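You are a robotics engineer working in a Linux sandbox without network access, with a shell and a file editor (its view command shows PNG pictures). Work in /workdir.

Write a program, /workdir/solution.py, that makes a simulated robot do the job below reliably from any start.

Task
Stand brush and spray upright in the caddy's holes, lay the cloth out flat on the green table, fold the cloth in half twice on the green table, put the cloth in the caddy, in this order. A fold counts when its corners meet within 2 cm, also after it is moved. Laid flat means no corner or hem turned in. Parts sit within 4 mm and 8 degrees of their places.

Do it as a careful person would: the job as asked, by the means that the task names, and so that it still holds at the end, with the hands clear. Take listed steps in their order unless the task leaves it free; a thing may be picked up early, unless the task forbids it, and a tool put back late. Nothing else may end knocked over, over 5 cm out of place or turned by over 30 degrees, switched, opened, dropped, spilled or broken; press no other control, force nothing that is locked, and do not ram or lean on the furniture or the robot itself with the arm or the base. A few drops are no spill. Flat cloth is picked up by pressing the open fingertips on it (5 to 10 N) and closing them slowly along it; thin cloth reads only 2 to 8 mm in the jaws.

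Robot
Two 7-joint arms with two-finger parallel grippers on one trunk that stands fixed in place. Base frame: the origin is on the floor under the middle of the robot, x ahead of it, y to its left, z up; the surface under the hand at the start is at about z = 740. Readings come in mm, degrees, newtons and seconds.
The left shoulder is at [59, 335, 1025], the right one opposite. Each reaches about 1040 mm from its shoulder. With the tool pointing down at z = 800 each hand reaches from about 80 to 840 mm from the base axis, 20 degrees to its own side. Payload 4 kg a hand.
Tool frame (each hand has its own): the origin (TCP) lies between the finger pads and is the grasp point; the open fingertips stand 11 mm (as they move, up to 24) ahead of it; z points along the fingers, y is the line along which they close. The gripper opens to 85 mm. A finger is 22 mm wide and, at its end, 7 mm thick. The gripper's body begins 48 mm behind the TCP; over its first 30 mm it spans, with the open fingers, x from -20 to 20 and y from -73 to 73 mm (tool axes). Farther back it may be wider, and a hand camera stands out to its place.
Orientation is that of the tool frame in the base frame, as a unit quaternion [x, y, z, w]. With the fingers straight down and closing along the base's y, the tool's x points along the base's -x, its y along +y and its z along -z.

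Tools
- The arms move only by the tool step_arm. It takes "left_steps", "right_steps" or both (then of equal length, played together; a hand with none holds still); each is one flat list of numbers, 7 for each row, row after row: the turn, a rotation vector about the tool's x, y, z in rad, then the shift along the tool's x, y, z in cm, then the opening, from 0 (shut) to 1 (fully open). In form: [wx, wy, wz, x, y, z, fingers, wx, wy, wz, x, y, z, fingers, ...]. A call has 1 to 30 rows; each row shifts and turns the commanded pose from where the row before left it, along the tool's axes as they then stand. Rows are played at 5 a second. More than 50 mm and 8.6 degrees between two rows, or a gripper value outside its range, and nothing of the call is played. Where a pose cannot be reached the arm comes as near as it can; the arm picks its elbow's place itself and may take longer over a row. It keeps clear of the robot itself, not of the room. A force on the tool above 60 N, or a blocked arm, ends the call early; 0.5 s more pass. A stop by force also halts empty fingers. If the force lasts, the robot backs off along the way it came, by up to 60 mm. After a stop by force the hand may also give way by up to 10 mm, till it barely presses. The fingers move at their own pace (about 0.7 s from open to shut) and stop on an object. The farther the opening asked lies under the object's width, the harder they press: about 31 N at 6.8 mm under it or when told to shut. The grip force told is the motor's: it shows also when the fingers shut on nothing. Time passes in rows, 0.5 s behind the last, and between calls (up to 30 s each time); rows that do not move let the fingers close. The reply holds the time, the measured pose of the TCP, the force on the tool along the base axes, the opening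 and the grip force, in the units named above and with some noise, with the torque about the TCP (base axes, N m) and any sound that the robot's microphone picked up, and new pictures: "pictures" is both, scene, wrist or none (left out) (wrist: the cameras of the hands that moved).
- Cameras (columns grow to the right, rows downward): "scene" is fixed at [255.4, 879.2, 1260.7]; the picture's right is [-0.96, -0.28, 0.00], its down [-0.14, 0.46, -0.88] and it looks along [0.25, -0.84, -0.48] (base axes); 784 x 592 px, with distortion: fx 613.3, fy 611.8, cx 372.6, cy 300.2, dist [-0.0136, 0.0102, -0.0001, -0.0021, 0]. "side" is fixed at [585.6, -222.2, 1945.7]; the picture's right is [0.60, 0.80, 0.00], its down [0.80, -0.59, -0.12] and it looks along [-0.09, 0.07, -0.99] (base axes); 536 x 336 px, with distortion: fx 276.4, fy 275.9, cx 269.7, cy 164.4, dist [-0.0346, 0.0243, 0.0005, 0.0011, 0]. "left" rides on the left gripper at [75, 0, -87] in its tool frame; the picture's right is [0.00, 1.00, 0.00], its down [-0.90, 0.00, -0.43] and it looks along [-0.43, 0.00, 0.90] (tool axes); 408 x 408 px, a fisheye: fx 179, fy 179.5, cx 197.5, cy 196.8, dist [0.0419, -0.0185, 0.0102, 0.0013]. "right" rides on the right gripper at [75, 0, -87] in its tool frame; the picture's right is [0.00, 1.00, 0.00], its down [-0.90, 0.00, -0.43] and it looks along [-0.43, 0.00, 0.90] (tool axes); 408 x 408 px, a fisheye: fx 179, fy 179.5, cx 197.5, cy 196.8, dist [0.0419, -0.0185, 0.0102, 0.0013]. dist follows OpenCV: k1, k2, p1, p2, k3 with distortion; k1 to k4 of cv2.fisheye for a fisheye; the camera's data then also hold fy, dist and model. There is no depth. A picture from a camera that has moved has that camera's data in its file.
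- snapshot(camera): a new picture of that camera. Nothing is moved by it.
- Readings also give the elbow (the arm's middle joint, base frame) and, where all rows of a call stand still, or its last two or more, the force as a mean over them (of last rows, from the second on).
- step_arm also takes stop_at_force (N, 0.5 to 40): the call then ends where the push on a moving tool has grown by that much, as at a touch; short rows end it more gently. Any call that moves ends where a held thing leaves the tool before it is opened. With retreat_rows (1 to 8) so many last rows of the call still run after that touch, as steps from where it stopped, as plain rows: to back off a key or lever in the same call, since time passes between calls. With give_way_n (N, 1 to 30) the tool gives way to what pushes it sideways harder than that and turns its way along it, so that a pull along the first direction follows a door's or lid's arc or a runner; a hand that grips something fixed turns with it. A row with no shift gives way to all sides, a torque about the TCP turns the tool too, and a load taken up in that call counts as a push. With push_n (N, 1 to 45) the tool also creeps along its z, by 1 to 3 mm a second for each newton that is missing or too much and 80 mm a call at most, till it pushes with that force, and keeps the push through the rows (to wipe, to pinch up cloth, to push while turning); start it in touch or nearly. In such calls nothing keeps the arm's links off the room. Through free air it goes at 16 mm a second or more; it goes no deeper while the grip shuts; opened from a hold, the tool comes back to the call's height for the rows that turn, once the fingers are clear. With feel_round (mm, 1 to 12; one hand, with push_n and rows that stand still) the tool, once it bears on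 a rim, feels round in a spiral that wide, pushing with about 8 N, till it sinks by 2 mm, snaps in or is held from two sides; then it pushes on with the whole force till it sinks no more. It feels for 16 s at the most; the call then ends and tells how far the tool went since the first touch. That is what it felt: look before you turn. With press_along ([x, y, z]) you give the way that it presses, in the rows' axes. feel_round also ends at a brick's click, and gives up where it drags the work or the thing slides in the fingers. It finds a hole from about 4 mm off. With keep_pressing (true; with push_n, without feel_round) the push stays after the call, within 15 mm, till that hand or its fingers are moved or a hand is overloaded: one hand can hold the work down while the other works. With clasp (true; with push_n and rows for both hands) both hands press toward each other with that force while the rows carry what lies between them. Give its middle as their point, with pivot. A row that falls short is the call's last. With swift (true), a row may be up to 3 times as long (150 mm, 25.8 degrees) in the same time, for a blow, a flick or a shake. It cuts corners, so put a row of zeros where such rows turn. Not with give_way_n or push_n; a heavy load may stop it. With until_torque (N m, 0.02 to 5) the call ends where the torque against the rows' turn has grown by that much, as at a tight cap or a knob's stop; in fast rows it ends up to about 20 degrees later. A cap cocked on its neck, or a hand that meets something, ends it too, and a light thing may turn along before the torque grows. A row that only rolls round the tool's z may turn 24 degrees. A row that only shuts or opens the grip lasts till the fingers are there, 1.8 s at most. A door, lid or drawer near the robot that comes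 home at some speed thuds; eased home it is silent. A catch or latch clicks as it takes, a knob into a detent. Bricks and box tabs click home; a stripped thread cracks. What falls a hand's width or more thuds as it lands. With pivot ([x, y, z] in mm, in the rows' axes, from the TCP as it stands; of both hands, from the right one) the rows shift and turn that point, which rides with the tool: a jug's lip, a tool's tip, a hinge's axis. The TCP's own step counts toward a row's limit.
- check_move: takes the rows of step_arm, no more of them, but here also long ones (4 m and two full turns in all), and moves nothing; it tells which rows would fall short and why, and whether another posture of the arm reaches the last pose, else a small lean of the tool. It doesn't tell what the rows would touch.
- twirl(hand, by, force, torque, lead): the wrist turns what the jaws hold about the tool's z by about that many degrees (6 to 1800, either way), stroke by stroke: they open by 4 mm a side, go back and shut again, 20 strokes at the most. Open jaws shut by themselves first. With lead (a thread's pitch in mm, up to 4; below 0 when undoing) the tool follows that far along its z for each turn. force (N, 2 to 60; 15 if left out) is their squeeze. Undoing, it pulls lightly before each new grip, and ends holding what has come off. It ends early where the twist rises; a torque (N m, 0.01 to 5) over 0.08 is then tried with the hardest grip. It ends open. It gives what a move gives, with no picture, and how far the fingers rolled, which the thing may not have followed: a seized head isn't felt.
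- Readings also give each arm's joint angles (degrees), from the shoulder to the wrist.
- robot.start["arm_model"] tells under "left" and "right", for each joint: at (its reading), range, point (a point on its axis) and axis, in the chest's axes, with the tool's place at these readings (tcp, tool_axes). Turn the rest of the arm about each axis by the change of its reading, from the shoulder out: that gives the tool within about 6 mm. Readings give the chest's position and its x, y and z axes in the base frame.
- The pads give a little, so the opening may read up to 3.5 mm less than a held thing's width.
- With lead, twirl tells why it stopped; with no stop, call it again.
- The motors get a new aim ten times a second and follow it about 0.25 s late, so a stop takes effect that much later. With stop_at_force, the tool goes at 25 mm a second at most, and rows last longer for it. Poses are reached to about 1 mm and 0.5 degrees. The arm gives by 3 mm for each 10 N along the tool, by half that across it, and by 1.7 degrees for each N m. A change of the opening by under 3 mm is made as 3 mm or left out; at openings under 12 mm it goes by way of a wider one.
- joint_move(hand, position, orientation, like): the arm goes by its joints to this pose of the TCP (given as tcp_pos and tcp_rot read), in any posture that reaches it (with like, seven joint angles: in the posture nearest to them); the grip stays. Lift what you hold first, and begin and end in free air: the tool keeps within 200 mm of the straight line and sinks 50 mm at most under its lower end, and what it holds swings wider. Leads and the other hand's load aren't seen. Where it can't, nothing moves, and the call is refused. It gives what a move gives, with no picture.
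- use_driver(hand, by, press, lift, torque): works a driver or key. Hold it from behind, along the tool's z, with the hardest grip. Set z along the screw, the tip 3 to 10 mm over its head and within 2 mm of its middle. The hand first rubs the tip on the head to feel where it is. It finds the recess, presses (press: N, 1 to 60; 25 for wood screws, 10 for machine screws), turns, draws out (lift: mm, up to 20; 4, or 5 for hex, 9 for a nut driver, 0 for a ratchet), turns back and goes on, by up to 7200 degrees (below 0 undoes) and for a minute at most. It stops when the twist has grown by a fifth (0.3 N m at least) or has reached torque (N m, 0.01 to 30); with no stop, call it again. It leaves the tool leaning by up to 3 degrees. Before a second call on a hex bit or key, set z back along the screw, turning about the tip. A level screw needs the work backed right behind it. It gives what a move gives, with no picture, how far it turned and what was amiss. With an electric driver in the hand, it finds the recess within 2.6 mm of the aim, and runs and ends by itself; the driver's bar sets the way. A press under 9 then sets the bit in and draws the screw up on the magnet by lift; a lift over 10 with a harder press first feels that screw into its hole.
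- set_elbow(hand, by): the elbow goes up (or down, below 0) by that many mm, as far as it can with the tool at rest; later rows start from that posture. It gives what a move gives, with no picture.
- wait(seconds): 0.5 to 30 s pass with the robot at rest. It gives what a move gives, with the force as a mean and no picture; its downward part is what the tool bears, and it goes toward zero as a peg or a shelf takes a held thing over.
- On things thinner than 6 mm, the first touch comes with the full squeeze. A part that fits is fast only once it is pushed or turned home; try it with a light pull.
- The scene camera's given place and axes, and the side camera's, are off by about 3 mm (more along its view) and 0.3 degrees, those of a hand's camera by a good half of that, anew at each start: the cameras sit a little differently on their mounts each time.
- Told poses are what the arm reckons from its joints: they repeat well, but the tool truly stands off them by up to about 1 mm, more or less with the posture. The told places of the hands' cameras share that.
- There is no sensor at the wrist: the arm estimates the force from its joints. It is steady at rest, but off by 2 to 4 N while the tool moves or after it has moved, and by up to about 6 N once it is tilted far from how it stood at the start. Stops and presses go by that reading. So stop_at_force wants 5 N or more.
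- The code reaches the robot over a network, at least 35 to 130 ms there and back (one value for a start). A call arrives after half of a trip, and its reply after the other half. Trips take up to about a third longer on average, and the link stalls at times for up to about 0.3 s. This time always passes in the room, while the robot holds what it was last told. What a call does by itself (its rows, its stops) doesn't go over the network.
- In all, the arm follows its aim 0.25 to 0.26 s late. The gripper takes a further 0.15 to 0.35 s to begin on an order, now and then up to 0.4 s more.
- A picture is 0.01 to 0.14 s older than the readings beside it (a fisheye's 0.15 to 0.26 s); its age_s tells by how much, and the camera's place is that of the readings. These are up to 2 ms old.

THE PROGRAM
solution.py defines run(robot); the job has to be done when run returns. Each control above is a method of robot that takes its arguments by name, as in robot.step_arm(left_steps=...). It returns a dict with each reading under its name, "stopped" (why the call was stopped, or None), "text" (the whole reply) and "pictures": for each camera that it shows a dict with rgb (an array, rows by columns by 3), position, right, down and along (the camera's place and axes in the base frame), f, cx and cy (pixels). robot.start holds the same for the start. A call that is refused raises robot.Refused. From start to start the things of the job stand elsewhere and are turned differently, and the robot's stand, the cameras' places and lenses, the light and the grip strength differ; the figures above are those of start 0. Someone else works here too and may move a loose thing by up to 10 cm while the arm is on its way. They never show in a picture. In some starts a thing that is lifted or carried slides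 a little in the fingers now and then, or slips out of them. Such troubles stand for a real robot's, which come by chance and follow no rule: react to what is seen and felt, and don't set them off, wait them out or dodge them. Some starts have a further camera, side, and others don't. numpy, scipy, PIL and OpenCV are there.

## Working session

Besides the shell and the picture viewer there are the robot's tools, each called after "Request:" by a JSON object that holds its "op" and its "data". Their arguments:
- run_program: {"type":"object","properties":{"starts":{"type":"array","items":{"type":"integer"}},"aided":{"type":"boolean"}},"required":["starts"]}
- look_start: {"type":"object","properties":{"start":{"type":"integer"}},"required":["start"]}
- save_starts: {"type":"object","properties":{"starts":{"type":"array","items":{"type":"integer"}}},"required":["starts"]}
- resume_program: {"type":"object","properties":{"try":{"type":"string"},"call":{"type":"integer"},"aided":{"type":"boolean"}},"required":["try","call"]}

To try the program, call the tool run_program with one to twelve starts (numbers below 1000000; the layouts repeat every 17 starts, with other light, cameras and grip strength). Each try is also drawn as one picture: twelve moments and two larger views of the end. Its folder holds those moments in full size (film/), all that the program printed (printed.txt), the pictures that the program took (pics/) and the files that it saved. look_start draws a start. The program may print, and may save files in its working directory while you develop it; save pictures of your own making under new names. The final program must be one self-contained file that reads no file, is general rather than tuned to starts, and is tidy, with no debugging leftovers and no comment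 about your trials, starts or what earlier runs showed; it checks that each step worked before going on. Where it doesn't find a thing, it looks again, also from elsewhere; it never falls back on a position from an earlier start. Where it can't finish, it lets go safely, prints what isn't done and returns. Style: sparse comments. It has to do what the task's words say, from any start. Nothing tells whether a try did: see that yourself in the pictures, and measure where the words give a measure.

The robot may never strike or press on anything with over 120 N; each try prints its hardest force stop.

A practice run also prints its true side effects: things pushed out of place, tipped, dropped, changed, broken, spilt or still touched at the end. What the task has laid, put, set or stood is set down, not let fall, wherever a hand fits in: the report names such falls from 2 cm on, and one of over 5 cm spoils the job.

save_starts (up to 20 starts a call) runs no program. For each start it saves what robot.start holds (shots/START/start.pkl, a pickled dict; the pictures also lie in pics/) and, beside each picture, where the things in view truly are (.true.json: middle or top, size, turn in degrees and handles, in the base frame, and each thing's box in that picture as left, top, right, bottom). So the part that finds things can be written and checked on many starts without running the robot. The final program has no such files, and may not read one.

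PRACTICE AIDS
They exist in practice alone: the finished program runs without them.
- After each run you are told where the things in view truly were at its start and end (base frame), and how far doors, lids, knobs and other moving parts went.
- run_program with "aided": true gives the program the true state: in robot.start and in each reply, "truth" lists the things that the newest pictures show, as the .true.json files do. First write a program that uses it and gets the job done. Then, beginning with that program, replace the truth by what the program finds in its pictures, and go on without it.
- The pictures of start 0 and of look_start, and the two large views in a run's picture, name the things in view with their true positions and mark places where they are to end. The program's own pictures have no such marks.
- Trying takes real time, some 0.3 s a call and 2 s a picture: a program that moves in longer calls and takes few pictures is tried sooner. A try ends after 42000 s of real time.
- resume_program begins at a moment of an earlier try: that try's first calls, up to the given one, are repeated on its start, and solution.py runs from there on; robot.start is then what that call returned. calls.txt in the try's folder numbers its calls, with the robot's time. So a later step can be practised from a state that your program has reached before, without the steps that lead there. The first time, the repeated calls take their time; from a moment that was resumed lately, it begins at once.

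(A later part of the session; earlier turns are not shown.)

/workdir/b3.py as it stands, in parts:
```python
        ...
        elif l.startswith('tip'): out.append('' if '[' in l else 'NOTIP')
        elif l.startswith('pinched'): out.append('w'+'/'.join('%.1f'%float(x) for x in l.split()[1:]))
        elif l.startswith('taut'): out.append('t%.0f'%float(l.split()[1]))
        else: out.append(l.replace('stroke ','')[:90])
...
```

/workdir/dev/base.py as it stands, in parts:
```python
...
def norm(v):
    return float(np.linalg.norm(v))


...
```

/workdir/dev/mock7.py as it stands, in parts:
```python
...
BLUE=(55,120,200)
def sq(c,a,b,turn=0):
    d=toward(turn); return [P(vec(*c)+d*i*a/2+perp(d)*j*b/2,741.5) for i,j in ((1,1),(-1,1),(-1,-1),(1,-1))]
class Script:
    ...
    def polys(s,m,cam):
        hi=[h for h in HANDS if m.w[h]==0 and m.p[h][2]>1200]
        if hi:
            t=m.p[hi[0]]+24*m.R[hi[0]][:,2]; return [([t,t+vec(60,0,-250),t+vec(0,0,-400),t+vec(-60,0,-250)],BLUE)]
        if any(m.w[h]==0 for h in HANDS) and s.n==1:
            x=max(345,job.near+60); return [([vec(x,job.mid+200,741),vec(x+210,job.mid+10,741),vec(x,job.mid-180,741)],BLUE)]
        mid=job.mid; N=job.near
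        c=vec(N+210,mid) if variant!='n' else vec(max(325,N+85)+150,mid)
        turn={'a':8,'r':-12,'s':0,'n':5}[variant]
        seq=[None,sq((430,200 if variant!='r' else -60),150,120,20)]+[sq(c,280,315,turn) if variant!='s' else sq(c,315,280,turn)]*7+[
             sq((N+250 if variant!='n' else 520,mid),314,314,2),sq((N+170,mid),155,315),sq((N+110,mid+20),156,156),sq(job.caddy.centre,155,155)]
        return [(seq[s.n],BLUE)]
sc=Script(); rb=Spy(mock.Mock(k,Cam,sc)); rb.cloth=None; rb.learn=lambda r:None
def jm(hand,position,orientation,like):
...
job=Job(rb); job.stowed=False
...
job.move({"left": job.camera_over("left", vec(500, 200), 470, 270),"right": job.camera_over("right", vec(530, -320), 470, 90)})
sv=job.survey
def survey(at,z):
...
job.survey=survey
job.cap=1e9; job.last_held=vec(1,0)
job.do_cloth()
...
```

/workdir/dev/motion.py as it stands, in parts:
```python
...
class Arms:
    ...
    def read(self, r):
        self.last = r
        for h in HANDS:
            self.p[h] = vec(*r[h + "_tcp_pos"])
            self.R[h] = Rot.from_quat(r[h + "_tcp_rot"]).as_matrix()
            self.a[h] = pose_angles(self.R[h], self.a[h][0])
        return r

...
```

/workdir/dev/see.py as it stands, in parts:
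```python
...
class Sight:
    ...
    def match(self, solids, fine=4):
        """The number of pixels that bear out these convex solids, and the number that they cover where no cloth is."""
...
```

```bash
cd /workdir && python3 - <<'E'
s=open('dev/mock7.py').read()
old=s[s.index("        seq=[None"):s.index("sc=Script()")]
new='''        if s.st==0: return [(sq((430,200 if variant!='r' else -60),150,120,20),BLUE)]
        if s.st==1 and s.k<4: return [(sq(c,280,315,turn) if variant!='s' else sq(c,315,280,turn),BLUE)]
        return [([None,sq((N+250 if variant!='n' else 520,mid),314,314,2),sq((N+170,mid),155,315),sq((N+110,mid+20),156,156),sq(job.caddy.centre,155,155)][s.st],BLUE)]
'''
s=s.replace(old,new).replace("    n=0\n","    n=0; st=0; k=0\n").replace("and s.n==1","and s.st==0")
old=s[s.index("sv=job.survey"):s.index("job.cap=1e9")]
new='''def after(name,f):
    g=getattr(job,name)
    def w(*a):
        r=g(*a); f(); return r
    setattr(job,name,w)
def setst(n):
    def f(): sc.st=n; sc.k+=(n==1)
    return f
after('open_out',setst(1)); after('smooth',setst(1)); after('halve',setst(2)); after('quarter',setst(3)); after('stow',setst(4))
'''
s=s.replace(old,new)
open('dev/mock7.py','w').write(s)
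s=open('b3.py').read()
s=s.replace("out.append('w'+'/'.join('%.1f'%float(x) for x in l.split()[1:]))","out.append('w'+'/'.join(l.split()[1:]))")
s=s.replace("        elif l.startswith('taut')","""        elif l.startswith('peek'):
            import numpy as np, json
            c=np.array(json.loads(re.search(r'\\[\\[.*\\]\\]',l).group(0))); g=sorted(round(float(np.linalg.norm(c[i]-c[j]))) for i in range(4) for j in range(i))
            out.append('<%s %d>'%(''.join(re.match(r'peek (\\D+)',l).group(1).split())[:5],g[-1]))
        elif l.startswith('taut')""")
open('b3.py','w').write(s)
E
for a in "0 a 0" "5 s 1" "11 n 6" "1 r 7"; do python3 dev/mock7.py $a; done
```

```text
table [535.0, -40.0, 740.0] t 323.8
first hang tent wipe relay-1 wipe halve quarter pat stow0 pat JOINT MOVE right [-119.  -24.  -91.  100.  -24.   80.  -28.] stow1 pat end4 
table [535.0, -140.0, 740.0] t 321.2
first hang tent wipe relay1 wipe halve quarter pat stow1 pat stow0 pat end4 
table [635.0, -90.0, 740.0] t 323.6
first hang tent wipe relay-1 wipe halve quarter pat JOINT MOVE left [ 61.  10.  72. 104.  -9.  74. -47.] stow0 pat stow1 pat end4 
table [585.0, 10.0, 740.0] t 327.2
first hang tent wipe relay-1 JOINT MOVE right [ -35.   66. -126.  100.   56.  117. -142.] wipe       #56 t=103.4  MOCK row 9 arms gap 10 MOCK row 13 arms gap 3
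      #57 t=104.6  MOCK row 0 arms gap 3 MOCK row 2 arms gap 3
      #58 t=106.4  MOCK row 0 arms gap 3 MOCK row 5 arms gap 15
      #59 t=107.6  MOCK row 0 arms gap 12 MOCK row 2 arms gap 17
      #60 t=111.0  MOCK row 0 arms gap 13 MOCK row 1 arms gap 24
JOINT MOVE right [-48.  16. -69. 100.  15.  75. -84.] halve quarter JOINT MOVE right [-53.  30. -91. 100.  31.  82.  77.] pat JOINT MOVE left [ 55.  11.  75. 103. -11.  74. -38.] stow1 pat JOINT MOVE right [-113.  -22.  -94.  100.  -23.   79.  -37.] stow0 pat end4 
```

Request:
{"op": "run_program", "data": {"starts": [65,66,67,68,69,70,71,72,73,74,75,76], "aided": true}}

```text
start 65: the program ran to its end; ended at 441 s after 213 calls; force stops 0; side effects: none; picture: runs/031_start65/film.png
truly, at the start (base frame, mm): dusting brush middle [618.0, -302.0, 797.0], turned -117.0 degrees; screen spray middle [629.0, -483.0, 796.0], turned 160.0 degrees; cloth middle [357.0, 169.0, 758.0], its own corners [[446.0, 123.0, 741.0], [355.0, 143.0, 741.0], [292.0, 143.0, 749.0], [425.0, 87.0, 741.0]], 21% lying open; green table top [535.0, -90.0, 740.0], turned -90.0 degrees; caddy top [345.0, -380.0, 744.0], turned -90.0 degrees; caddy middle [370.0, -380.0, 757.0], turned -90.0 degrees; fake review tile middle [425.0, -879.0, 789.0], turned -90.0 degrees; spam tile middle [500.0, -848.0, 811.0], turned -90.0 degrees
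truly, at the end (base frame, mm): dusting brush middle [478.0, -340.0, 801.0], turned -117.0 degrees; screen spray middle [478.0, -420.0, 800.0], turned 160.0 degrees; cloth middle [470.0, 73.0, 757.0], its own corners [[505.0, 14.0, 743.0], [463.0, -2.0, 741.0], [571.0, 53.0, 741.0], [557.0, 64.0, 741.0]], 20% lying open; green table top [535.0, -90.0, 740.0], turned -90.0 degrees; caddy top [345.0, -380.0, 744.0], turned -90.0 degrees; caddy middle [370.0, -380.0, 757.0], turned -90.0 degrees
truly, parts that move: door lever turns from 0 (shut) to 40 (open) degrees: -0 at the start, -0 to -0 on the way, -0 at the end
Stopped, as cap. Not done: lay the cloth out flat; fold the cloth in half; fold the cloth a second time; put the cloth in the caddy.

start 66: the program ran to its end; ended at 508 s after 250 calls; force stops 0; side effects: none; picture: runs/031_start66/film.png
truly, at the start (base frame, mm): dusting brush middle [623.0, -337.0, 797.0], turned 111.0 degrees; screen spray middle [591.0, -193.0, 796.0], turned 148.0 degrees; cloth middle [383.0, 268.0, 760.0], its own corners [[466.0, 196.0, 741.0], [393.0, 218.0, 741.0], [302.0, 306.0, 741.0], [442.0, 239.0, 767.0]], 18% lying open; green table top [535.0, 10.0, 740.0], turned -90.0 degrees; caddy top [345.0, -280.0, 744.0], turned -90.0 degrees; caddy middle [370.0, -280.0, 757.0], turned -90.0 degrees
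truly, at the end (base frame, mm): dusting brush middle [478.0, -241.0, 801.0], turned 111.0 degrees; screen spray middle [478.0, -320.0, 800.0], turned 147.0 degrees; cloth middle [350.0, -282.0, 750.0], its own corners [[279.0, -199.0, 746.0], [283.0, -201.0, 748.0], [269.0, -219.0, 747.0], [282.0, -220.0, 745.0]], 25% lying open; green table top [535.0, 10.0, 740.0], turned -90.0 degrees; caddy top [345.0, -280.0, 744.0], turned -90.0 degrees; caddy middle [370.0, -280.0, 757.0], turned -90.0 degrees
Stopped, as cap. Not done: lay the cloth out flat; fold the cloth in half; fold the cloth a second time; put the cloth in the caddy.

start 67: the program ran to its end; ended at 453 s after 195 calls; force stops 0; side effects: none; picture: runs/031_start67/film.png
truly, at the start (base frame, mm): dusting brush middle [644.0, -338.0, 797.0], turned 18.0 degrees; screen spray middle [710.0, -269.0, 796.0], turned -138.0 degrees; cloth middle [408.0, 136.0, 763.0], its own corners [[513.0, 99.0, 741.0], [435.0, 92.0, 742.0], [324.0, 124.0, 745.0], [481.0, 103.0, 762.0]], 19% lying open; green table top [585.0, -90.0, 740.0], turned -90.0 degrees; caddy top [395.0, -380.0, 744.0], turned -90.0 degrees; fake review tile middle [475.0, -879.0, 789.0], turned -90.0 degrees; spam tile middle [550.0, -848.0, 811.0], turned -90.0 degrees; complaint tile middle [550.0, -910.0, 811.0], turned -90.0 degrees; spam tile middle [475.0, -941.0, 789.0], turned -90.0 degrees; fake review tile middle [550.0, -972.0, 811.0], turned -90.0 degrees; complaint tile middle [475.0, -1003.0, 789.0], turned -90.0 degrees; caddy middle [420.0, -380.0, 757.0], turned -90.0 degrees; spam tile middle [550.0, -1034.0, 811.0], turned -90.0 degrees
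truly, at the end (base frame, mm): dusting brush middle [528.0, -340.0, 801.0], turned 18.0 degrees; screen spray middle [528.0, -421.0, 800.0], turned -138.0 degrees; cloth middle [463.0, 58.0, 747.0], its own corners [[557.0, 169.0, 741.0], [563.0, -132.0, 741.0], [576.0, 139.0, 750.0], [305.0, 156.0, 741.0]], 46% lying open; green table top [585.0, -90.0, 740.0], turned -90.0 degrees; caddy top [395.0, -380.0, 744.0], turned -90.0 degrees; caddy middle [420.0, -380.0, 757.0], turned -90.0 degrees
Stopped, as cap. Not done: lay the cloth out flat; fold the cloth in half; fold the cloth a second time; put the cloth in the caddy.

start 68: the program ran to its end; ended at 423 s after 196 calls; force stops 0; side effects: none; picture: runs/031_start68/film.png
truly, at the start (base frame, mm): dusting brush middle [624.0, -362.0, 797.0], turned -32.0 degrees; screen spray middle [603.0, -174.0, 796.0], turned -44.0 degrees; cloth middle [433.0, 192.0, 757.0], its own corners [[493.0, 80.0, 741.0], [447.0, 157.0, 741.0], [358.0, 249.0, 741.0], [337.0, 211.0, 741.0]], 23% lying open; green table top [535.0, -40.0, 740.0], turned -90.0 degrees; caddy top [345.0, -330.0, 744.0], turned -90.0 degrees; caddy middle [370.0, -330.0, 757.0], turned -90.0 degrees
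truly, at the end (base frame, mm): dusting brush middle [478.0, -289.0, 801.0], turned -33.0 degrees; screen spray middle [478.0, -371.0, 800.0], turned -41.0 degrees; cloth middle [415.0, 2.0, 743.0], its own corners [[574.0, 148.0, 741.0], [546.0, -156.0, 748.0], [256.0, -150.0, 741.0], [269.0, 165.0, 741.0]], 92% lying open; green table top [535.0, -40.0, 740.0], turned -90.0 degrees; caddy top [345.0, -330.0, 744.0], turned -90.0 degrees; caddy middle [370.0, -330.0, 757.0], turned -90.0 degrees
Stopped, as cap. Not done: lay the cloth out flat; fold the cloth in half; fold the cloth a second time; put the cloth in the caddy.

start 69: the program ran to its end; ended at 538 s after 299 calls; force stops 0; side effects: none; picture: runs/031_start69/film.png
truly, at the start (base frame, mm): dusting brush middle [650.0, -321.0, 797.0], turned 13.0 degrees; screen spray middle [537.0, -112.0, 796.0], turned 64.0 degrees; cloth middle [494.0, 246.0, 760.0], its own corners [[580.0, 186.0, 743.0], [504.0, 200.0, 741.0], [405.0, 323.0, 741.0], [544.0, 233.0, 783.0]], 16% lying open; green table top [585.0, 10.0, 740.0], turned -90.0 degrees; caddy top [395.0, -280.0, 744.0], turned -90.0 degrees; caddy middle [420.0, -280.0, 757.0], turned -90.0 degrees
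truly, at the end (base frame, mm): dusting brush middle [597.0, -110.0, 801.0], turned -8.0 degrees; screen spray middle [570.0, -184.0, 800.0], turned 43.0 degrees; cloth middle [467.0, -112.0, 760.0], its own corners [[430.0, -16.0, 746.0], [386.0, -81.0, 745.0], [478.0, -109.0, 745.0], [416.0, -92.0, 745.0]], 24% lying open; green table top [585.0, 10.0, 740.0], turned -90.0 degrees; caddy top [459.0, -102.0, 744.0], turned -110.0 degrees; caddy middle [483.0, -111.0, 757.0], turned -110.0 degrees
Stopped, as cap. Not done: lay the cloth out flat; fold the cloth in half; fold the cloth a second time; put the cloth in the caddy.

start 70: the program ran to its end; ended at 403 s after 178 calls; force stops 0; side effects: none; picture: runs/031_start70/film.png
truly, at the start (base frame, mm): dusting brush middle [691.0, -322.0, 797.0], turned 106.0 degrees; screen spray middle [584.0, -273.0, 796.0], turned -128.0 degrees; cloth middle [497.0, 200.0, 756.0], its own corners [[593.0, 173.0, 742.0], [503.0, 159.0, 741.0], [396.0, 245.0, 741.0], [568.0, 209.0, 741.0]], 18% lying open; green table top [535.0, -40.0, 740.0], turned -90.0 degrees; caddy top [345.0, -330.0, 744.0], turned -90.0 degrees; spam tile middle [500.0, -798.0, 811.0], turned -90.0 degrees; fake review tile middle [425.0, -829.0, 789.0], turned -90.0 degrees; complaint tile middle [500.0, -860.0, 811.0], turned -90.0 degrees; spam tile middle [425.0, -891.0, 789.0], turned -90.0 degrees; fake review tile middle [500.0, -922.0, 811.0], turned -90.0 degrees; complaint tile middle [425.0, -953.0, 789.0], turned -90.0 degrees; spam tile middle [500.0, -984.0, 811.0], turned -90.0 degrees; caddy middle [370.0, -330.0, 757.0], turned -90.0 degrees; leaflet middle [714.0, -885.0, 873.0], turned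 -90.0 degrees
truly, at the end (base frame, mm): dusting brush middle [479.0, -289.0, 801.0], turned 105.0 degrees; screen spray middle [479.0, -370.0, 800.0], turned -83.0 degrees; cloth middle [363.0, 4.0, 745.0], its own corners [[300.0, -143.0, 741.0], [282.0, 140.0, 741.0], [270.0, 138.0, 745.0], [287.0, -131.0, 741.0]], 47% lying open; green table top [535.0, -40.0, 740.0], turned -90.0 degrees; caddy top [346.0, -330.0, 744.0], turned -90.0 degrees; caddy middle [371.0, -330.0, 757.0], turned -90.0 degrees
Stopped, as cap. Not done: lay the cloth out flat; fold the cloth in half; fold the cloth a second time; put the cloth in the caddy.

start 71: the program ran to its end; ended at 433 s after 202 calls; force stops 0; side effects: none; picture: runs/031_start71/film.png
truly, at the start (base frame, mm): dusting brush middle [554.0, -160.0, 797.0], turned 125.0 degrees; screen spray middle [684.0, -393.0, 796.0], turned 85.0 degrees; cloth middle [442.0, 191.0, 757.0], its own corners [[510.0, 79.0, 742.0], [457.0, 149.0, 741.0], [359.0, 208.0, 741.0], [352.0, 239.0, 741.0]], 23% lying open; green table top [585.0, -40.0, 740.0], turned -90.0 degrees; caddy top [395.0, -330.0, 744.0], turned -90.0 degrees; caddy middle [420.0, -330.0, 757.0], turned -90.0 degrees
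truly, at the end (base frame, mm): dusting brush middle [528.0, -290.0, 801.0], turned 124.0 degrees; screen spray middle [527.0, -371.0, 800.0], turned 84.0 degrees; cloth middle [403.0, -1.0, 745.0], its own corners [[339.0, -189.0, 745.0], [525.0, 14.0, 741.0], [336.0, 213.0, 741.0], [522.0, -33.0, 749.0]], 52% lying open; green table top [585.0, -40.0, 740.0], turned -90.0 degrees; caddy top [395.0, -330.0, 744.0], turned -90.0 degrees; caddy middle [420.0, -330.0, 757.0], turned -90.0 degrees
Stopped, as cap. Not done: lay the cloth out flat; fold the cloth in half; fold the cloth a second time; put the cloth in the caddy.

start 72: the program ran to its end; ended at 620 s after 313 calls; force stops 0; side effects: none; picture: runs/031_start72/film.png
truly, at the start (base frame, mm): dusting brush middle [684.0, -301.0, 797.0], turned -130.0 degrees; screen spray middle [658.0, -238.0, 796.0], turned 8.0 degrees; cloth middle [482.0, 249.0, 760.0], its own corners [[551.0, 153.0, 741.0], [495.0, 221.0, 741.0], [380.0, 277.0, 741.0], [525.0, 204.0, 772.0]], 19% lying open; green table top [585.0, -40.0, 740.0], turned -90.0 degrees; caddy top [395.0, -330.0, 744.0], turned -90.0 degrees; caddy middle [420.0, -330.0, 757.0], turned -90.0 degrees
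truly, at the end (base frame, mm): dusting brush middle [562.0, -280.0, 801.0], turned -159.0 degrees; screen spray middle [538.0, -356.0, 800.0], turned -31.0 degrees; cloth middle [415.0, -305.0, 762.0], its own corners [[381.0, -256.0, 746.0], [385.0, -243.0, 746.0], [355.0, -277.0, 748.0], [357.0, -262.0, 770.0]], 19% lying open; green table top [585.0, -40.0, 740.0], turned -90.0 degrees; caddy top [423.0, -277.0, 744.0], turned -108.0 degrees; caddy middle [447.0, -284.0, 757.0], turned -108.0 degrees
Stopped, as cap. Not done: lay the cloth out flat; fold the cloth in half; fold the cloth a second time; put the cloth in the caddy.

start 73: the program ran to its end; ended at 441 s after 221 calls; force stops 0; side effects: none; picture: runs/031_start73/film.png
truly, at the start (base frame, mm): dusting brush middle [592.0, -371.0, 797.0], turned -52.0 degrees; screen spray middle [670.0, -396.0, 796.0], turned -154.0 degrees; cloth middle [345.0, 129.0, 759.0], its own corners [[454.0, 98.0, 741.0], [362.0, 95.0, 741.0], [263.0, 104.0, 741.0], [406.0, 128.0, 770.0]], 21% lying open; green table top [535.0, -140.0, 740.0], turned -90.0 degrees; caddy top [345.0, -430.0, 744.0], turned -90.0 degrees; caddy middle [370.0, -430.0, 757.0], turned -90.0 degrees
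truly, at the end (base frame, mm): dusting brush middle [477.0, -390.0, 801.0], turned -93.0 degrees; screen spray middle [477.0, -469.0, 800.0], turned -151.0 degrees; cloth middle [395.0, -5.0, 744.0], its own corners [[536.0, -144.0, 750.0], [246.0, -142.0, 741.0], [287.0, -26.0, 750.0], [541.0, 129.0, 746.0]], 70% lying open; green table top [535.0, -140.0, 740.0], turned -90.0 degrees; caddy top [345.0, -430.0, 744.0], turned -90.0 degrees; caddy middle [370.0, -430.0, 757.0], turned -90.0 degrees
truly, parts that move: door lever turns from 0 (shut) to 40 (open) degrees: -0 at the start, -0 to -0 on the way, -0 at the end
Stopped, as cap. Not done: lay the cloth out flat; fold the cloth in half; fold the cloth a second time; put the cloth in the caddy.

start 74: the program ran to its end; ended at 472 s after 226 calls; force stops 0; side effects: none; picture: runs/031_start74/film.png
truly, at the start (base frame, mm): dusting brush middle [609.0, -377.0, 797.0], turned 64.0 degrees; screen spray middle [476.0, -474.0, 796.0], turned -97.0 degrees; cloth middle [410.0, 244.0, 764.0], its own corners [[510.0, 206.0, 741.0], [426.0, 222.0, 741.0], [315.0, 273.0, 744.0], [485.0, 215.0, 763.0]], 16% lying open; green table top [535.0, -40.0, 740.0], turned -90.0 degrees; caddy top [345.0, -330.0, 744.0], turned -90.0 degrees; caddy middle [370.0, -330.0, 757.0], turned -90.0 degrees
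truly, at the end (base frame, mm): dusting brush middle [478.0, -292.0, 801.0], turned 64.0 degrees; screen spray middle [477.0, -372.0, 800.0], turned -98.0 degrees; cloth middle [276.0, -15.0, 745.0], its own corners [[202.0, -78.0, 741.0], [187.0, -70.0, 741.0], [182.0, -71.0, 742.0], [187.0, -74.0, 742.0]], 26% lying open; green table top [535.0, -40.0, 740.0], turned -90.0 degrees; caddy top [345.0, -330.0, 744.0], turned -90.0 degrees; caddy middle [370.0, -331.0, 757.0], turned -90.0 degrees
Stopped, as cap. Not done: lay the cloth out flat; fold the cloth in half; fold the cloth a second time; put the cloth in the caddy.

start 75: the program ran to its end; ended at 416 s after 212 calls; force stops 0; side effects: none; picture: runs/031_start75/film.png
truly, at the start (base frame, mm): dusting brush middle [720.0, -318.0, 797.0], turned 94.0 degrees; screen spray middle [683.0, -422.0, 796.0], turned 70.0 degrees; cloth middle [488.0, 274.0, 758.0], its own corners [[577.0, 211.0, 741.0], [493.0, 225.0, 741.0], [390.0, 318.0, 741.0], [562.0, 260.0, 741.0]], 18% lying open; green table top [585.0, -40.0, 740.0], turned -90.0 degrees; caddy top [395.0, -330.0, 744.0], turned -90.0 degrees; fake review tile middle [475.0, -829.0, 789.0], turned -90.0 degrees; spam tile middle [550.0, -798.0, 811.0], turned -90.0 degrees; caddy middle [420.0, -330.0, 757.0], turned -90.0 degrees
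truly, at the end (base frame, mm): dusting brush middle [527.0, -290.0, 801.0], turned 94.0 degrees; screen spray middle [527.0, -371.0, 800.0], turned 71.0 degrees; cloth middle [282.0, -8.0, 742.0], its own corners [[195.0, 0.0, 701.0], [203.0, 1.0, 697.0], [203.0, -9.0, 697.0], [194.0, -11.0, 722.0]], 25% lying open; green table top [585.0, -40.0, 740.0], turned -90.0 degrees; caddy top [395.0, -330.0, 744.0], turned -90.0 degrees; caddy middle [420.0, -330.0, 757.0], turned -90.0 degrees
Stopped, as cap. Not done: lay the cloth out flat; fold the cloth in half; fold the cloth a second time; put the cloth in the caddy.

start 76: the program ran to its end; ended at 380 s after 195 calls; force stops 0; side effects: none; picture: runs/031_start76/film.png
truly, at the start (base frame, mm): dusting brush middle [641.0, -310.0, 797.0], turned 104.0 degrees; screen spray middle [573.0, -242.0, 796.0], turned 64.0 degrees; cloth middle [437.0, 295.0, 757.0], its own corners [[518.0, 209.0, 742.0], [454.0, 243.0, 741.0], [328.0, 385.0, 741.0], [485.0, 253.0, 759.0]], 22% lying open; green table top [535.0, -40.0, 740.0], turned -90.0 degrees; caddy top [345.0, -330.0, 744.0], turned -90.0 degrees; spam tile middle [500.0, -798.0, 811.0], turned -90.0 degrees; fake review tile middle [425.0, -829.0, 789.0], turned -90.0 degrees; complaint tile middle [500.0, -860.0, 811.0], turned -90.0 degrees; spam tile middle [425.0, -891.0, 789.0], turned -90.0 degrees; fake review tile middle [500.0, -922.0, 811.0], turned -90.0 degrees; complaint tile middle [425.0, -953.0, 789.0], turned -90.0 degrees; spam tile middle [500.0, -984.0, 811.0], turned -90.0 degrees; caddy middle [370.0, -330.0, 757.0], turned -90.0 degrees; leaflet middle [714.0, -885.0, 873.0], turned -90.0 degrees
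truly, at the end (base frame, mm): dusting brush middle [478.0, -290.0, 801.0], turned 102.0 degrees; screen spray middle [476.0, -369.0, 800.0], turned 77.0 degrees; cloth middle [324.0, -298.0, 748.0], its own corners [[242.0, -236.0, 745.0], [253.0, -225.0, 745.0], [257.0, -222.0, 760.0], [257.0, -226.0, 751.0]], 26% lying open; green table top [535.0, -40.0, 740.0], turned -90.0 degrees; caddy top [345.0, -327.0, 744.0], turned -91.0 degrees; caddy middle [370.0, -327.0, 757.0], turned -91.0 degrees
Stopped, as cap. Not done: lay the cloth out flat; fold the cloth in half; fold the cloth a second time; put the cloth in the caddy.
```

```bash
cd /workdir && python3 b3.py 031
```

```text
## 65 
 A0.20 03first#39 w7.3:33 04hang 05hang t341 06tent#66 w2.1:27 t233
 A0.79 st38 23,51,47|6,17,56 07wipe 47@-6
 A0.86 st22 16,27,17|11,16,31 08wipe 31@85
 A0.92 st6 15,19,12|11,7,11 09wipe 15@0
 A0.94 st5 7,12,11|10,7,10 camera [-0.2  2.4] true [-1.6  4.5]
 A0.93 st5 9,14,14|12,9,12 10wipe 14@0
 A0.94 st6 10,11,7|11,11,10 11halve#111 w2.3:27/2.9:26
 A0.48 st7 [141, 156, 310, 323] gaps[15, 16] 12quarter#123 w3.9:27/3.6:45 <qhung 39>
 A0.25 st9 [157, 159, 159, 166] gaps[6, 7, 13, 16, 17, 19] 13pat#136 <strok 18> <strok 19> <strok 18> <strok 18> JM
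 A0.25 st8 [154, 156, 157, 169] gaps[7, 8, 12, 15, 16, 18] NOTWHOLE 14first#167 w2.1:25 15hang 16hang 17hang 18hang
 A0.19 19end0#212 TROUBLE cap end real 3519.52 t 440.60 done 2
## 66 
 A0.17 03first#38 w2.8:15 04hang 05hang 06hang t335 07tent#73 weak 6.5:1 w3.5:4 !#79LOST
 A0.28 st37 [27, 164, 258, 329] NOTWHOLE 08first#86 w3.5:13 09hang t317 10tent#102 w2.5:13 t241
 A0.76 st23 15,43,44|62,22,45 B11 11wipe 44@10
 A0.76 st42 17,37,14|60,32,48 B8 12wipe 60@88
 A0.76 st43 16,39,21|58,29,47 B25 13relay1#128 weak 2.8:7 8.0:2 w2.5:16/3.2:3
 A0.82 st17 52,53,32|10,9,11 14wipe 52@-1
 A0.89 st18 6,23,29|13,9,15 15wipe 29@-3
 A0.93 st14 sk23 6,18,7|11,9,10 16wipe 18@-1
 A0.93 st16 sk25 7,18,5|7,9,16 17wipe 16@-88
 A0.94 st5 sk24 7,10,13|11,9,5 18wipe 13@-2
 A0.95 st4 sk22 9,8,5|10,8,4 camera [2.2 2.8] true [1.7 4.4]
 A0.94 st4 sk20 10,8,6|11,9,5 19halve#180 w2.5:15/2.5:20
 A0.49 st6 [151, 156, 310, 324] gaps[8, 11] 20quarter#192 w5.2:19/4.5:15 <qhung 27>
 A0.24 st4 [150, 153, 154, 157] gaps[4, 10, 12, 17, 25, 25] 21pat#205 <strok 25> <strok 24> <strok 24> <strok 25>
 A0.24 st5 [148, 152, 152, 156] gaps[3, 14, 14, 15, 24, 25] 22stow0#232 <swept 25> weak 6.8:8 w6.5:8 <shut 25> <hung 35>
 A0.24 st14 [146, 148, 152, 175] gaps[5, 13, 19, 21, 22, 23] 23end0#249 TROUBLE cap end real 3857.39 t 508.30 done 2
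## 67 
 A0.18 03first#37 weak 2.7:8 w2.7:21 04hang t303 05tent#54 weak 2.7:4 w2.0:21 t262
 A0.90 st10 14,20,23|8,16,17 06wipe 23@-6
 A0.95 st7 10,9,1|8,9,15 07wipe 15@84
 A0.96 st6 12,8,2|8,5,3 camera [0.2 2.6] true [-0.8  1.3]
 A0.95 st6 12,12,5|10,6,4 08halve#86 weak 2.7:8 2.7:3 w2.4:17/2.4:21
 A0.49 st5 [156, 156, 313, 320] gaps[6, 12] 09quarter#99 weak 4.8:5 w3.7:22/9.5:22
 A0.47 st3 [153, 153, 305, 311] gaps[6, 11] 10quarter#110 weak 4.4:4 w4.1:21/9.5:21
 A0.48 st2 [152, 153, 308, 310] gaps[6, 11] 11quarter#121 weak 4.4:5 w4.1:21/9.5:21 <qhung 77>
 A0.28 st38 [150, 155, 159, 174] gaps[10, 19] 12first#135 weak 2.4:8 w2.0:22 13hang t304 14tent#152 weak 2.7:2 w2.4:21 t245
 A0.37 st76 [67, 176, 244, 306] 15first#165 weak 2.7:7 w2.4:21 16hang t345 17tent#182 w3.1:21 t242
 A0.45 st12 [35, 275, 277, 393] 18end0#194 TROUBLE cap end real 3887.58 t 453.20 done 2
## 68 
 A0.22 st36 03first#36 weak 6.7:5 w5.2:23 04hang 05hang t322 06tent#63 w1.9:23 t236
 A0.65 st37 20,51,42|119,68,43 B7 07wipe 119@90
 A0.66 st41 23,48,38|113,62,42 B16 08wipe 113@91
 A0.67 st44 22,49,59|108,63,41 B19 09wipe 59@13
 A0.74 st22 15,18,18|109,60,20 B22 10wipe 60@-89
 A0.76 st15 14,9,19|110,59,17 B21 11wipe 19@19
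 A0.77 st16 10,5,17|110,61,16 B21 12wipe 16@92
 A0.80 st15 11,5,14|108,56,5 B23 13first#117 w2.2:23 14hang t370 15tent#133 w1.9:23 t269
 A0.86 st26 22,36,33|7,8,22 16wipe 33@-2
 A0.91 st24 sk30 23,16,4|10,7,19 17wipe 23@0
 A0.93 st15 10,12,6|8,9,12 18relay-1#159 w2.2:23/3.0:23
 A0.82 st10 42,56,51|0,3,1 19wipe 51@178
 A0.93 st8 33,17,3|1,4,3 20wipe 33@179
 A0.93 st7 29,18,3|3,3,4 21relay1#184 w2.2:23/3.0:23
 A0.91 st19 31,31,13|1,2,0 22end0#195 TROUBLE cap end real 3109.22 t 422.90 done 2
## 69 
 A0.14 03first#36 w4.9:21 04hang t306 05tent#53 w2.3:28 t256
 A0.89 st11 22,22,33|10,9,16 06wipe 33@-4
 A0.93 st5 13,10,12|13,10,9 07wipe 13@-4
 A0.93 st5 8,12,18|12,12,9 08wipe 18@-3
 A0.92 st7 sk23 9,13,16|14,12,8 09wipe 14@89
 A0.92 st7 sk23 9,12,18|14,12,9 10relay1#93 w2.3:28/5.5:18
 A0.78 st14 58,62,57|13,7,11 11wipe 57@4
 A0.92 st8 sk22 26,12,8|16,11,8 12wipe 26@2
 A0.94 st5 8,7,10|16,13,5 13wipe 16@-88
 A0.94 st4 8,9,12|9,11,8 camera [0.4 0.9] true [1.6 0.7]
 A0.93 st4 8,11,13|11,12,9 14wipe 13@4
 A0.94 st5 12,9,8|14,12,5 15halve#137 w2.3:28/2.3:28
 A0.48 st4 [154, 154, 306, 315] gaps[6, 7] 16quarter#149 w4.1:29/10.4:28
 A0.46 st4 [152, 153, 299, 299] gaps[5, 8] 17quarter#159 weak 6.1:4 5.5:3 w4.1:28/4.3:17 <qhung 37>
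 A0.25 st8 [155, 155, 157, 164] gaps[4, 7, 7, 14, 18, 20] 18pat#173 <strok 20> <strok 20> <strok 20> <strok 20>
 A0.24 st7 [152, 153, 157, 162] gaps[5, 10, 11, 12, 15, 20] 19stow1#200 <swept 20> weak 6.1:8 w5.2:28 <shut 21> <hung 35>
 A0.25 st8 [153, 154, 155, 165] gaps[5, 9, 12, 14, 16, 19] 20pat#217 <strok 20> <strok 20> <strok 20> <strok 22>
 A0.25 st5 [154, 156, 157, 163] gaps[5, 9, 13, 16, 16, 22] 21stow0#244 <swept 27> w1.7:28
 A0.25 st7 [154, 154, 156, 168] gaps[5, 9, 12, 24, 24, 29] 22stow0#256 <swept 31> w0.0:21
 A0.25 st4 [155, 155, 157, 170] gaps[5, 9, 13, 26, 27, 31] 23stow0#268 <swept 49> w0.0:23
 A0.27 st8 [154, 154, 155, 172] gaps[5, 9, 12, 45, 45, 50] 24stow0#280 <swept 53> w9.6:25 <shut 57> <hung 162> JM
 A0.24 st13 [123, 138, 168, 185] 25end0#298 TROUBLE cap end real 3792.44 t 538.30 done 2
## 70 
 A0.17 05first#70 w3.2:41 06hang 07hang t315 08tent#95 w2.0:41 t263
 A0.79 st30 20,53,74|54,4,9 B25 09wipe 74@3
 A0.94 st32 sk40 10,4,-2|53,8,4 B23 10relay1#114 weak 5.5:6 w2.0:42/2.3:42
 A0.86 st16 36,42,35|5,5,-2 11wipe 36@-4
 A0.92 st13 sk30 4,20,38|6,4,0 12wipe 38@-2
 A0.97 st4 7,5,3|6,5,2 camera [ 2.1 -1.3] true [1.5 0.1]
 A0.97 st4 8,5,5|8,5,4 13halve#145 w2.0:42/2.3:41
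 A0.50 st7 [152, 156, 316, 322] gaps[11, 14] 14quarter#157 w3.2:41/3.2:42
 A0.48 st8 [154, 156, 303, 307] gaps[9, 15] 15quarter#167 w6.7:11/8.7:37
 A0.45 st11 [154, 155, 278, 299] gaps[13, 18] 16end0#177 TROUBLE cap end real 2773.28 t 402.90 done 2
## 71 
 A0.22 st38 03first#36 weak 6.1:5 w3.5:43 04hang 05hang t368 06tent#67 w0.0:35 07hang t373 08tent#84 w1.6:44 t227
 A0.86 st23 45,29,33|7,5,43 B13 09wipe 45@6
 A0.87 st24 40,27,34|3,6,37 B13 10wipe 34@0
 A0.90 st11 40,27,7|1,9,18 B17 11wipe 27@4
 A0.90 st15 37,25,22|1,10,8 B17 12wipe 37@6
 A0.90 st14 34,26,25|3,8,5 B17 13wipe 25@5
 A0.90 st9 36,26,5|3,8,15 B15 14wipe 15@-88
 A0.91 st12 33,26,19|1,6,7 B15 15wipe 19@4
 A0.91 st9 37,25,3|4,6,9 B15 16first#145 w2.4:43 17hang t355 18tent#161 19hang t330 20tent#173 21hang t318 22tent#185 23hang t324 24tent#197
 A0.51 st27 [117, 239, 263, 412] 25end0#201 TROUBLE cap end real 3578.11 t 432.80 done 2
## 72 
 A0.18 04first#56 w4.8:36 05hang 06hang t365 07tent#84 w2.9:17 t249
 A0.85 st18 34,41,35|2,4,26 08wipe 35@0
 A0.88 st19 31,28,18|5,6,17 09wipe 31@1
 A0.92 st16 4,25,19|3,8,14 10wipe 19@0
 A0.92 st11 6,24,24|4,6,9 11wipe 24@2
 A0.93 st8 4,15,21|4,7,11 12wipe 15@2
 A0.93 st8 3,14,22|4,7,11 13relay-1#131 weak 3.6:7 w2.3:10/2.9:31
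 A0.83 st7 50,52,43|8,5,6 14wipe 50@-177
 A0.92 st5 4,21,36|2,5,7 15wipe 36@-178
 A0.92 st6 5,22,33|3,4,7 16relay1#157 weak 2.9:8 w2.3:26/8.5:36
 A0.84 st11 28,46,78|2,1,-2 17relay-1#169 w2.9:14/2.9:13
 A0.85 st12 54,42,39|6,3,-1 18wipe 54@-178
 A0.94 st8 sk26 7,11,33|5,3,2 19wipe 33@-177
 A0.97 st4 7,9,8|5,2,1 camera [0.6 0.7] true [0.3 0.1]
 A0.96 st5 8,9,8|6,4,2 20halve#199 w2.0:37/2.3:36
 A0.49 st3 [153, 155, 316, 321] gaps[9, 11] 21quarter#211 w3.6:36/4.0:36 <qhung 43> JM
 A0.25 st2 [156, 157, 158, 163] gaps[4, 7, 12, 15, 16, 17] 22pat#226 <strok 17> <strok 17> <strok 17> <strok 19>
 A0.25 st6 [153, 155, 157, 162] gaps[5, 7, 12, 17, 18, 19] 23stow0#253 <swept 21> w7.2:29 <shut 24> <hung 55>
 A0.26 st4 [156, 157, 162, 164] gaps[10, 14, 15, 17, 25, 26] 24pat#269 <strok 28> <strok 18> <strok 22> <strok 22>
 A0.26 st4 [157, 159, 160, 165] gaps[13, 13, 14, 16, 20, 22] 25stow1#296 <swept 36> w8.5:34 <shut 38> <hung 71>
 A0.19 26end0#312 TROUBLE cap end real 4180.41 t 619.60 done 2
## 73 
 A0.20 03first#38 w4.8:21 04hang t302 05tent#55 w2.4:27 t211
 A0.81 st28 39,30,21|9,17,66 06wipe 66@-87
 A0.83 st20 18,24,22|13,18,70 07relay-1#74 w9.2:27/2.4:17
 A0.78 st21 54,49,60|1,8,56 B12 08wipe 60@172
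 A0.88 st25 30,26,0|1,8,58 B15 09wipe 58@-89
 A0.89 st22 17,23,9|2,8,56 B19 10wipe 47@46
 A0.82 st26 19,34,22|7,30,88 B40 11relay1#106 weak 2.7:8 w2.4:27/2.4:21
 A0.92 st8 16,16,25|12,9,0 B8 12wipe 25@-1
 A0.94 st6 13,11,8|12,7,-1 13wipe 13@-2
 A0.96 st5 5,8,8|9,7,3 camera [-1.5 -0.1] true [-2.3  1.8]
 A0.95 st5 5,9,10|11,9,5 14halve#137 w2.4:27/2.4:17
 A0.48 st5 [148, 155, 311, 316] gaps[7, 22] 15quarter#149 weak 4.4:8 w4.1:18/4.1:27 <qhung 35>
 A0.25 st9 [150, 157, 158, 164] gaps[10, 12, 18, 21, 22, 32] 16pat#163 <strok 33> <strok 49> <strok 49> <strok 49>
 A0.25 st10 [146, 154, 155, 155] gaps[8, 11, 18, 45, 45, 49] NOTWHOLE 17first#192 w2.4:12 18hang t306 19tent#208 w2.4:17 t238
 A0.69 st13 25,24,16|110,75,42 20end0#220 TROUBLE cap end real 3554.78 t 441.50 done 2
## 74 
 A0.15 03first#38 weak 3.9:7 w3.1:22 04hang 05hang 06hang 07hang t394 08tent#83 weak 3.1:7 w2.3:21 t252
 A0.77 st14 28,43,35|55,35,16 09wipe 55@-91
 A0.79 st14 25,37,36|49,33,16 10wipe 36@5
 A0.81 st15 20,32,28|46,31,13 11wipe 46@-92
 A0.80 st19 18,36,33|49,30,15 12wipe 36@1
 A0.79 st21 17,34,35|51,35,18 13wipe 17@-1
 A0.81 st14 7,31,34|53,35,11 14relay1#131 weak 2.7:7 3.5:4 w2.3:21/2.7:21
 A0.84 st11 33,41,58|11,4,11 15wipe 58@0
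 A0.94 st6 22,10,2|14,8,7 16wipe 22@0
 A0.95 st4 7,7,5|15,9,6 17wipe 15@91
 A0.95 st4 7,8,5|14,9,5 camera [-1.2  2.2] true [-0.1  1.6]
 A0.94 st4 7,8,7|15,10,6 18halve#169 weak 2.7:5 2.7:3 w2.3:21/2.3:21
 A0.48 st6 [154, 155, 312, 315] gaps[6, 7] 19quarter#182 weak 4.3:5 w3.5:21/4.3:21 <qhung 25>
 A0.24 st7 [155, 156, 158, 159] gaps[5, 5, 5, 18, 18, 22] 20pat#196 <strok 20> <strok 22> <strok 20> <strok 21>
 A0.24 st7 [151, 152, 154, 164] gaps[4, 5, 6, 16, 17, 21] NOTWHOLE 21end0#225 TROUBLE cap end real 3574.53 t 471.60 done 2
## 75 
 A0.17 03first#43 w3.1:31 04hang 05hang 06hang t323 07tent#75 w1.6:26 t252
 A0.85 st23 41,23,26|16,18,9 B10 08wipe 41@0
 A0.93 st7 5,10,19|12,9,7 09wipe 19@3
 A0.96 st6 4,6,5|11,8,6 B6 camera [1.9 3.2] true [-2.6  1.3]
 A0.95 st7 6,7,5|11,9,5 B6 10relay1#106 w2.8:32/2.5:25
 A0.83 st23 28,57,53|2,2,-1 B7 11wipe 53@3
 A0.93 st20 sk22 22,19,4|6,3,4 B7 12wipe 22@5
 A0.96 st6 6,5,8|5,8,2 B7 13wipe 17@138
 A0.93 st9 6,13,14|10,13,2 14wipe 14@4
 A0.95 st6 5,8,9|8,10,3 15halve#145 w2.5:22/2.5:33
 A0.49 st4 [154, 155, 310, 316] gaps[2, 18] 16quarter#157 w3.1:14/3.7:32
 A0.47 st2 [153, 153, 306, 309] gaps[3, 18] 17quarter#167 w4.0:33/4.3:32 <qhung 42> JM
 A0.25 st5 [153, 156, 157, 161] gaps[5, 10, 13, 16, 19, 19] 18pat#182 <strok 20> <strok 27> !#199LOST <strok 29> !#205LOST <strok 29>
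 A0.23 st10 [146, 149, 150, 155] gaps[9, 10, 13, 24, 27, 29] NOTWHOLE 19end0#211 TROUBLE cap end real 2904.78 t 415.90 done 2
## 76 
 A0.21 st42 03first#39 weak 6.1:2 w3.5:8 04hang t330 05tent#56 weak 4.0:2 w2.4:21 t265
 A0.89 st10 48,21,12|8,14,8 06wipe 48@-1
 A0.94 st7 sk26 4,10,14|17,13,4 07wipe 14@0
 A0.95 st4 sk21 6,7,4|14,9,1 08wipe 14@92
 A0.96 st4 sk20 11,8,3|3,6,4 camera [ 0.5 -1.2] true [ 1.3 -0.5]
 A0.95 st4 sk20 11,9,5|5,7,5 09halve#95 w2.4:20/2.4:20
 A0.50 st5 [155, 158, 315, 320] gaps[7, 8] 10quarter#107 w4.0:21/3.5:21 <qhung 40>
 A0.27 st8 [158, 159, 164, 164] gaps[11, 16, 20, 21, 29, 31] 11pat#120 <strok 30> <strok 32> <strok 31> <strok 32> JM
 A0.26 st18 [152, 154, 156, 162] gaps[8, 14, 19, 24, 27, 32] 12stow0#149 <swept 32> w10.4:20 <shut 33> <hung 38>
 A0.26 st13 [149, 154, 156, 174] gaps[6, 15, 17, 20, 23, 36] 13pat#165 <strok 20> <strok 18> <strok 21> <strok 25>
 A0.25 st9 [152, 157, 161, 166] gaps[7, 10, 16, 16, 19, 25] NOTWHOLE 14end0#194 TROUBLE cap end real 2503.39 t 379.50 done 2
```

```bash
cd /workdir && ls runs | tr '\n' ' ' | fold -w 220 | head -20; grep -n "def " dev/cloth_v1.py | tr '\n' ';' | cut -c1-1500; echo; for f in 1 2 3 4 5 6 7 8; do echo "--- x$f"; grep -n '"""\|^def \|^    def ' dev/x$f.py | cut -c1-170 | head -8; done; ls dev/old dev/old/*
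```

```text
002_start0 003_start0 003_start1 003_start2 003_start6 004_start10 004_start13 004_start14 004_start16 004_start19 004_start2 004_start21 004_start4 004_start5 004_start6 004_start7 004_start8 005_start10 005_start13 005
_start14 005_start16 005_start19 005_start2 005_start21 005_start4 005_start5 005_start6 005_start7 005_start8 006_start21 007_start10 007_start13 007_start14 007_start16 007_start19 007_start2 007_start21 007_start4 007
_start5 007_start6 007_start7 007_start8 008_start16 009_start16 010_start16 011_start16 012_start16 013_start0 013_start1 013_start10 013_start11 013_start2 013_start3 013_start4 013_start5 013_start6 013_start7 013_sta
rt8 013_start9 014_start0 014_start10 014_start12 014_start13 014_start14 014_start2 014_start3 014_start4 014_start5 014_start6 014_start7 014_start9 015_start9 016_start24 016_start25 016_start26 016_start27 016_start2
8 016_start29 016_start30 016_start31 016_start32 016_start33 016_start34 016_start35 017_start24 018_start24 019_start24 020_start24 021_start24 022_start24 023_start24 024_start24 025_start24 026_start24 027_start24 02
8_start36 028_start37 028_start38 028_start39 028_start40 028_start41 028_start42 028_start43 028_start44 028_start45 028_start51 028_start52 029_start24 030_start53 030_start54 030_start55 030_start56 030_start57 030_st
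art58 030_start59 030_start60 030_start61 030_start62 030_start63 030_start64 031_start65 031_start66 031_start67 031_start68 031_start69 031_start70 031_start71 031_start72 031_start73 031_start74 031_start75 031_start7
6 12:    def tip(self, h):;15:    def park(self, h):;20:    def shape(self, h):;23:    def view(self, h, xy, height=380, yaw=None, also=None):;33:    def hover(self, grips, width=PINCH, height=70):;40:    def pinch(self, grips, width=PINCH, layers=1):;47:    def holds(self, h):;50:    def let_go(self, hands):;54:    def corner_grip(self, s, q):;62:    def lay_strip(self, h):;80:    def both(self, centre, angle, span, z, turn):;85:    def hang(self, centre, span, drop, bodies):;98:    def stretch(self, centre, span, most, z, yaws):;104:    def lay_out(self, bodies, span, most, drop, way=1, end=400):;117:    def turns(self, body, wanted, line):;122:    def second_grip(self, h, g, body, wanted):;133:    def is_flat(self, s):;141:    def free_edge(self, s):;156:    def relay(self, s, pair):;171:    def put_down(self):;180:    def survey(self, at=None):;188:    def best_corner(self, s, hands, away_from=None):;203:    def on_table(self, g, margin=22):;206:    def take(self, h, g, body):;215:    def neighbour(self, s, h):;225:    def hem_grip(self, s, h):;240:    def from_one_corner(self, h):;288:    def flatten(self, at, rounds=5):;

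--- x1
3:def run(robot):
--- x2
3:def run(robot):
--- x3
3:def lay(j, g, way, yaws, low):
14:def run(robot):
--- x4
3:def run(robot):
--- x5
3:def run(robot):
--- x6
3:def run(robot):
--- x7
3:def run(robot):
--- x8
3:def run(robot):
18:    def stand(h, xy, yaw, z, w=3, a=None):
dev/old/base.py
dev/old/cloth.py
dev/old/cloth_007.py
dev/old/cloth_016.py
dev/old/cloth_v1.py
dev/old/dbg.py
dev/old/e1.py
dev/old/e2.py
dev/old/e3.py
dev/old/e4.py
dev/old/exbase.py
dev/old/exp_col.py
dev/old/geom.py
dev/old/job_016.py
dev/old/mock.py
dev/old/mock6.py
dev/old/motion.py
dev/old/offline.py
dev/old/shape.py
dev/old/t1.py
dev/old/t2.py
dev/old/t3.py
dev/old/t4.py
dev/old/t5.py
dev/old/t6.py

dev/old:
base.py
cloth.py
cloth_007.py
cloth_016.py
cloth_v1.py
dbg.py
e1.py
e2.py
e3.py
e4.py
exbase.py
exp_col.py
geom.py
job_016.py
mock.py
mock6.py
motion.py
offline.py
r028
r030
shape.py
t1.py
t2.py
t3.py
t4.py
t5.py
t6.py

dev/old/r028:
base.py
cloth.py
geom.py
hands.py
hang.py
items.py
job.py
motion.py
see.py
shape.py

dev/old/r030:
base.py
cloth.py
cloth_v1.py
dbg.py
e1.py
e2.py
e3.py
e4.py
exbase.py
exp_col.py
geom.py
hands.py
hang.py
items.py
job.py
job0.py
mock.py
mock6.py
mock7.py
motion.py
offline.py
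see.py
shape.py
t1.py
t2.py
t3.py
t4.py
t5.py
t6.py
x1.py
x2.py
x3.py
x4.py
x5.py
x6.py
x7.py
x8.py
xb.py
```

```bash
cd /workdir && python3 crop.py /tmp/a.png 6 300 runs/031_start65/13_pat.png runs/031_start66/21_pat.png runs/031_start69/18_pat.png runs/031_start72/22_pat.png runs/031_start73/16_pat.png runs/031_start74/20_pat.png runs/031_start75/18_pat.png runs/031_start76/11_pat.png runs/031_start69/20_pat.png runs/031_start72/24_pat.png runs/031_start76/13_pat.png runs/031_start66/23_end0.png; cat crop.py
```

```text
12
import sys, cv2, numpy as np
# usage: crop.py out cols size files...   crops plan views around the cloth
out, cols, S = sys.argv[1], int(sys.argv[2]), int(sys.argv[3])
ims=[]
for f in sys.argv[4:]:
    im=cv2.imread(f); g=im[...,::-1].astype(np.float32); s=g.sum(-1)+30
    b=(np.minimum((g[...,2]-g[...,1])/s,(g[...,2]-g[...,0])/s-0.04)>0.05).astype(np.uint8)
    n,l,st,c=cv2.connectedComponentsWithStats(b)
    if n>1:
        k=1+np.argmax(st[1:,4]); x,y=st[k,0]+st[k,2]//2, st[k,1]+st[k,3]//2
    else: x,y=im.shape[1]//2,im.shape[0]//2
    im=cv2.copyMakeBorder(im,250,250,250,250,0)[y+15:y+485,x+15:x+485]
    im=cv2.resize(im,(S,S),interpolation=cv2.INTER_AREA)
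    cv2.putText(im,f.split('start')[-1][:-4],(3,12),0,0.42,(0,0,255),1); ims.append(im)
while len(ims)%cols: ims.append(np.zeros_like(ims[0]))
cv2.imwrite(out,np.vstack([np.hstack(ims[i:i+cols]) for i in range(0,len(ims),cols)]))
print(len(ims))
```

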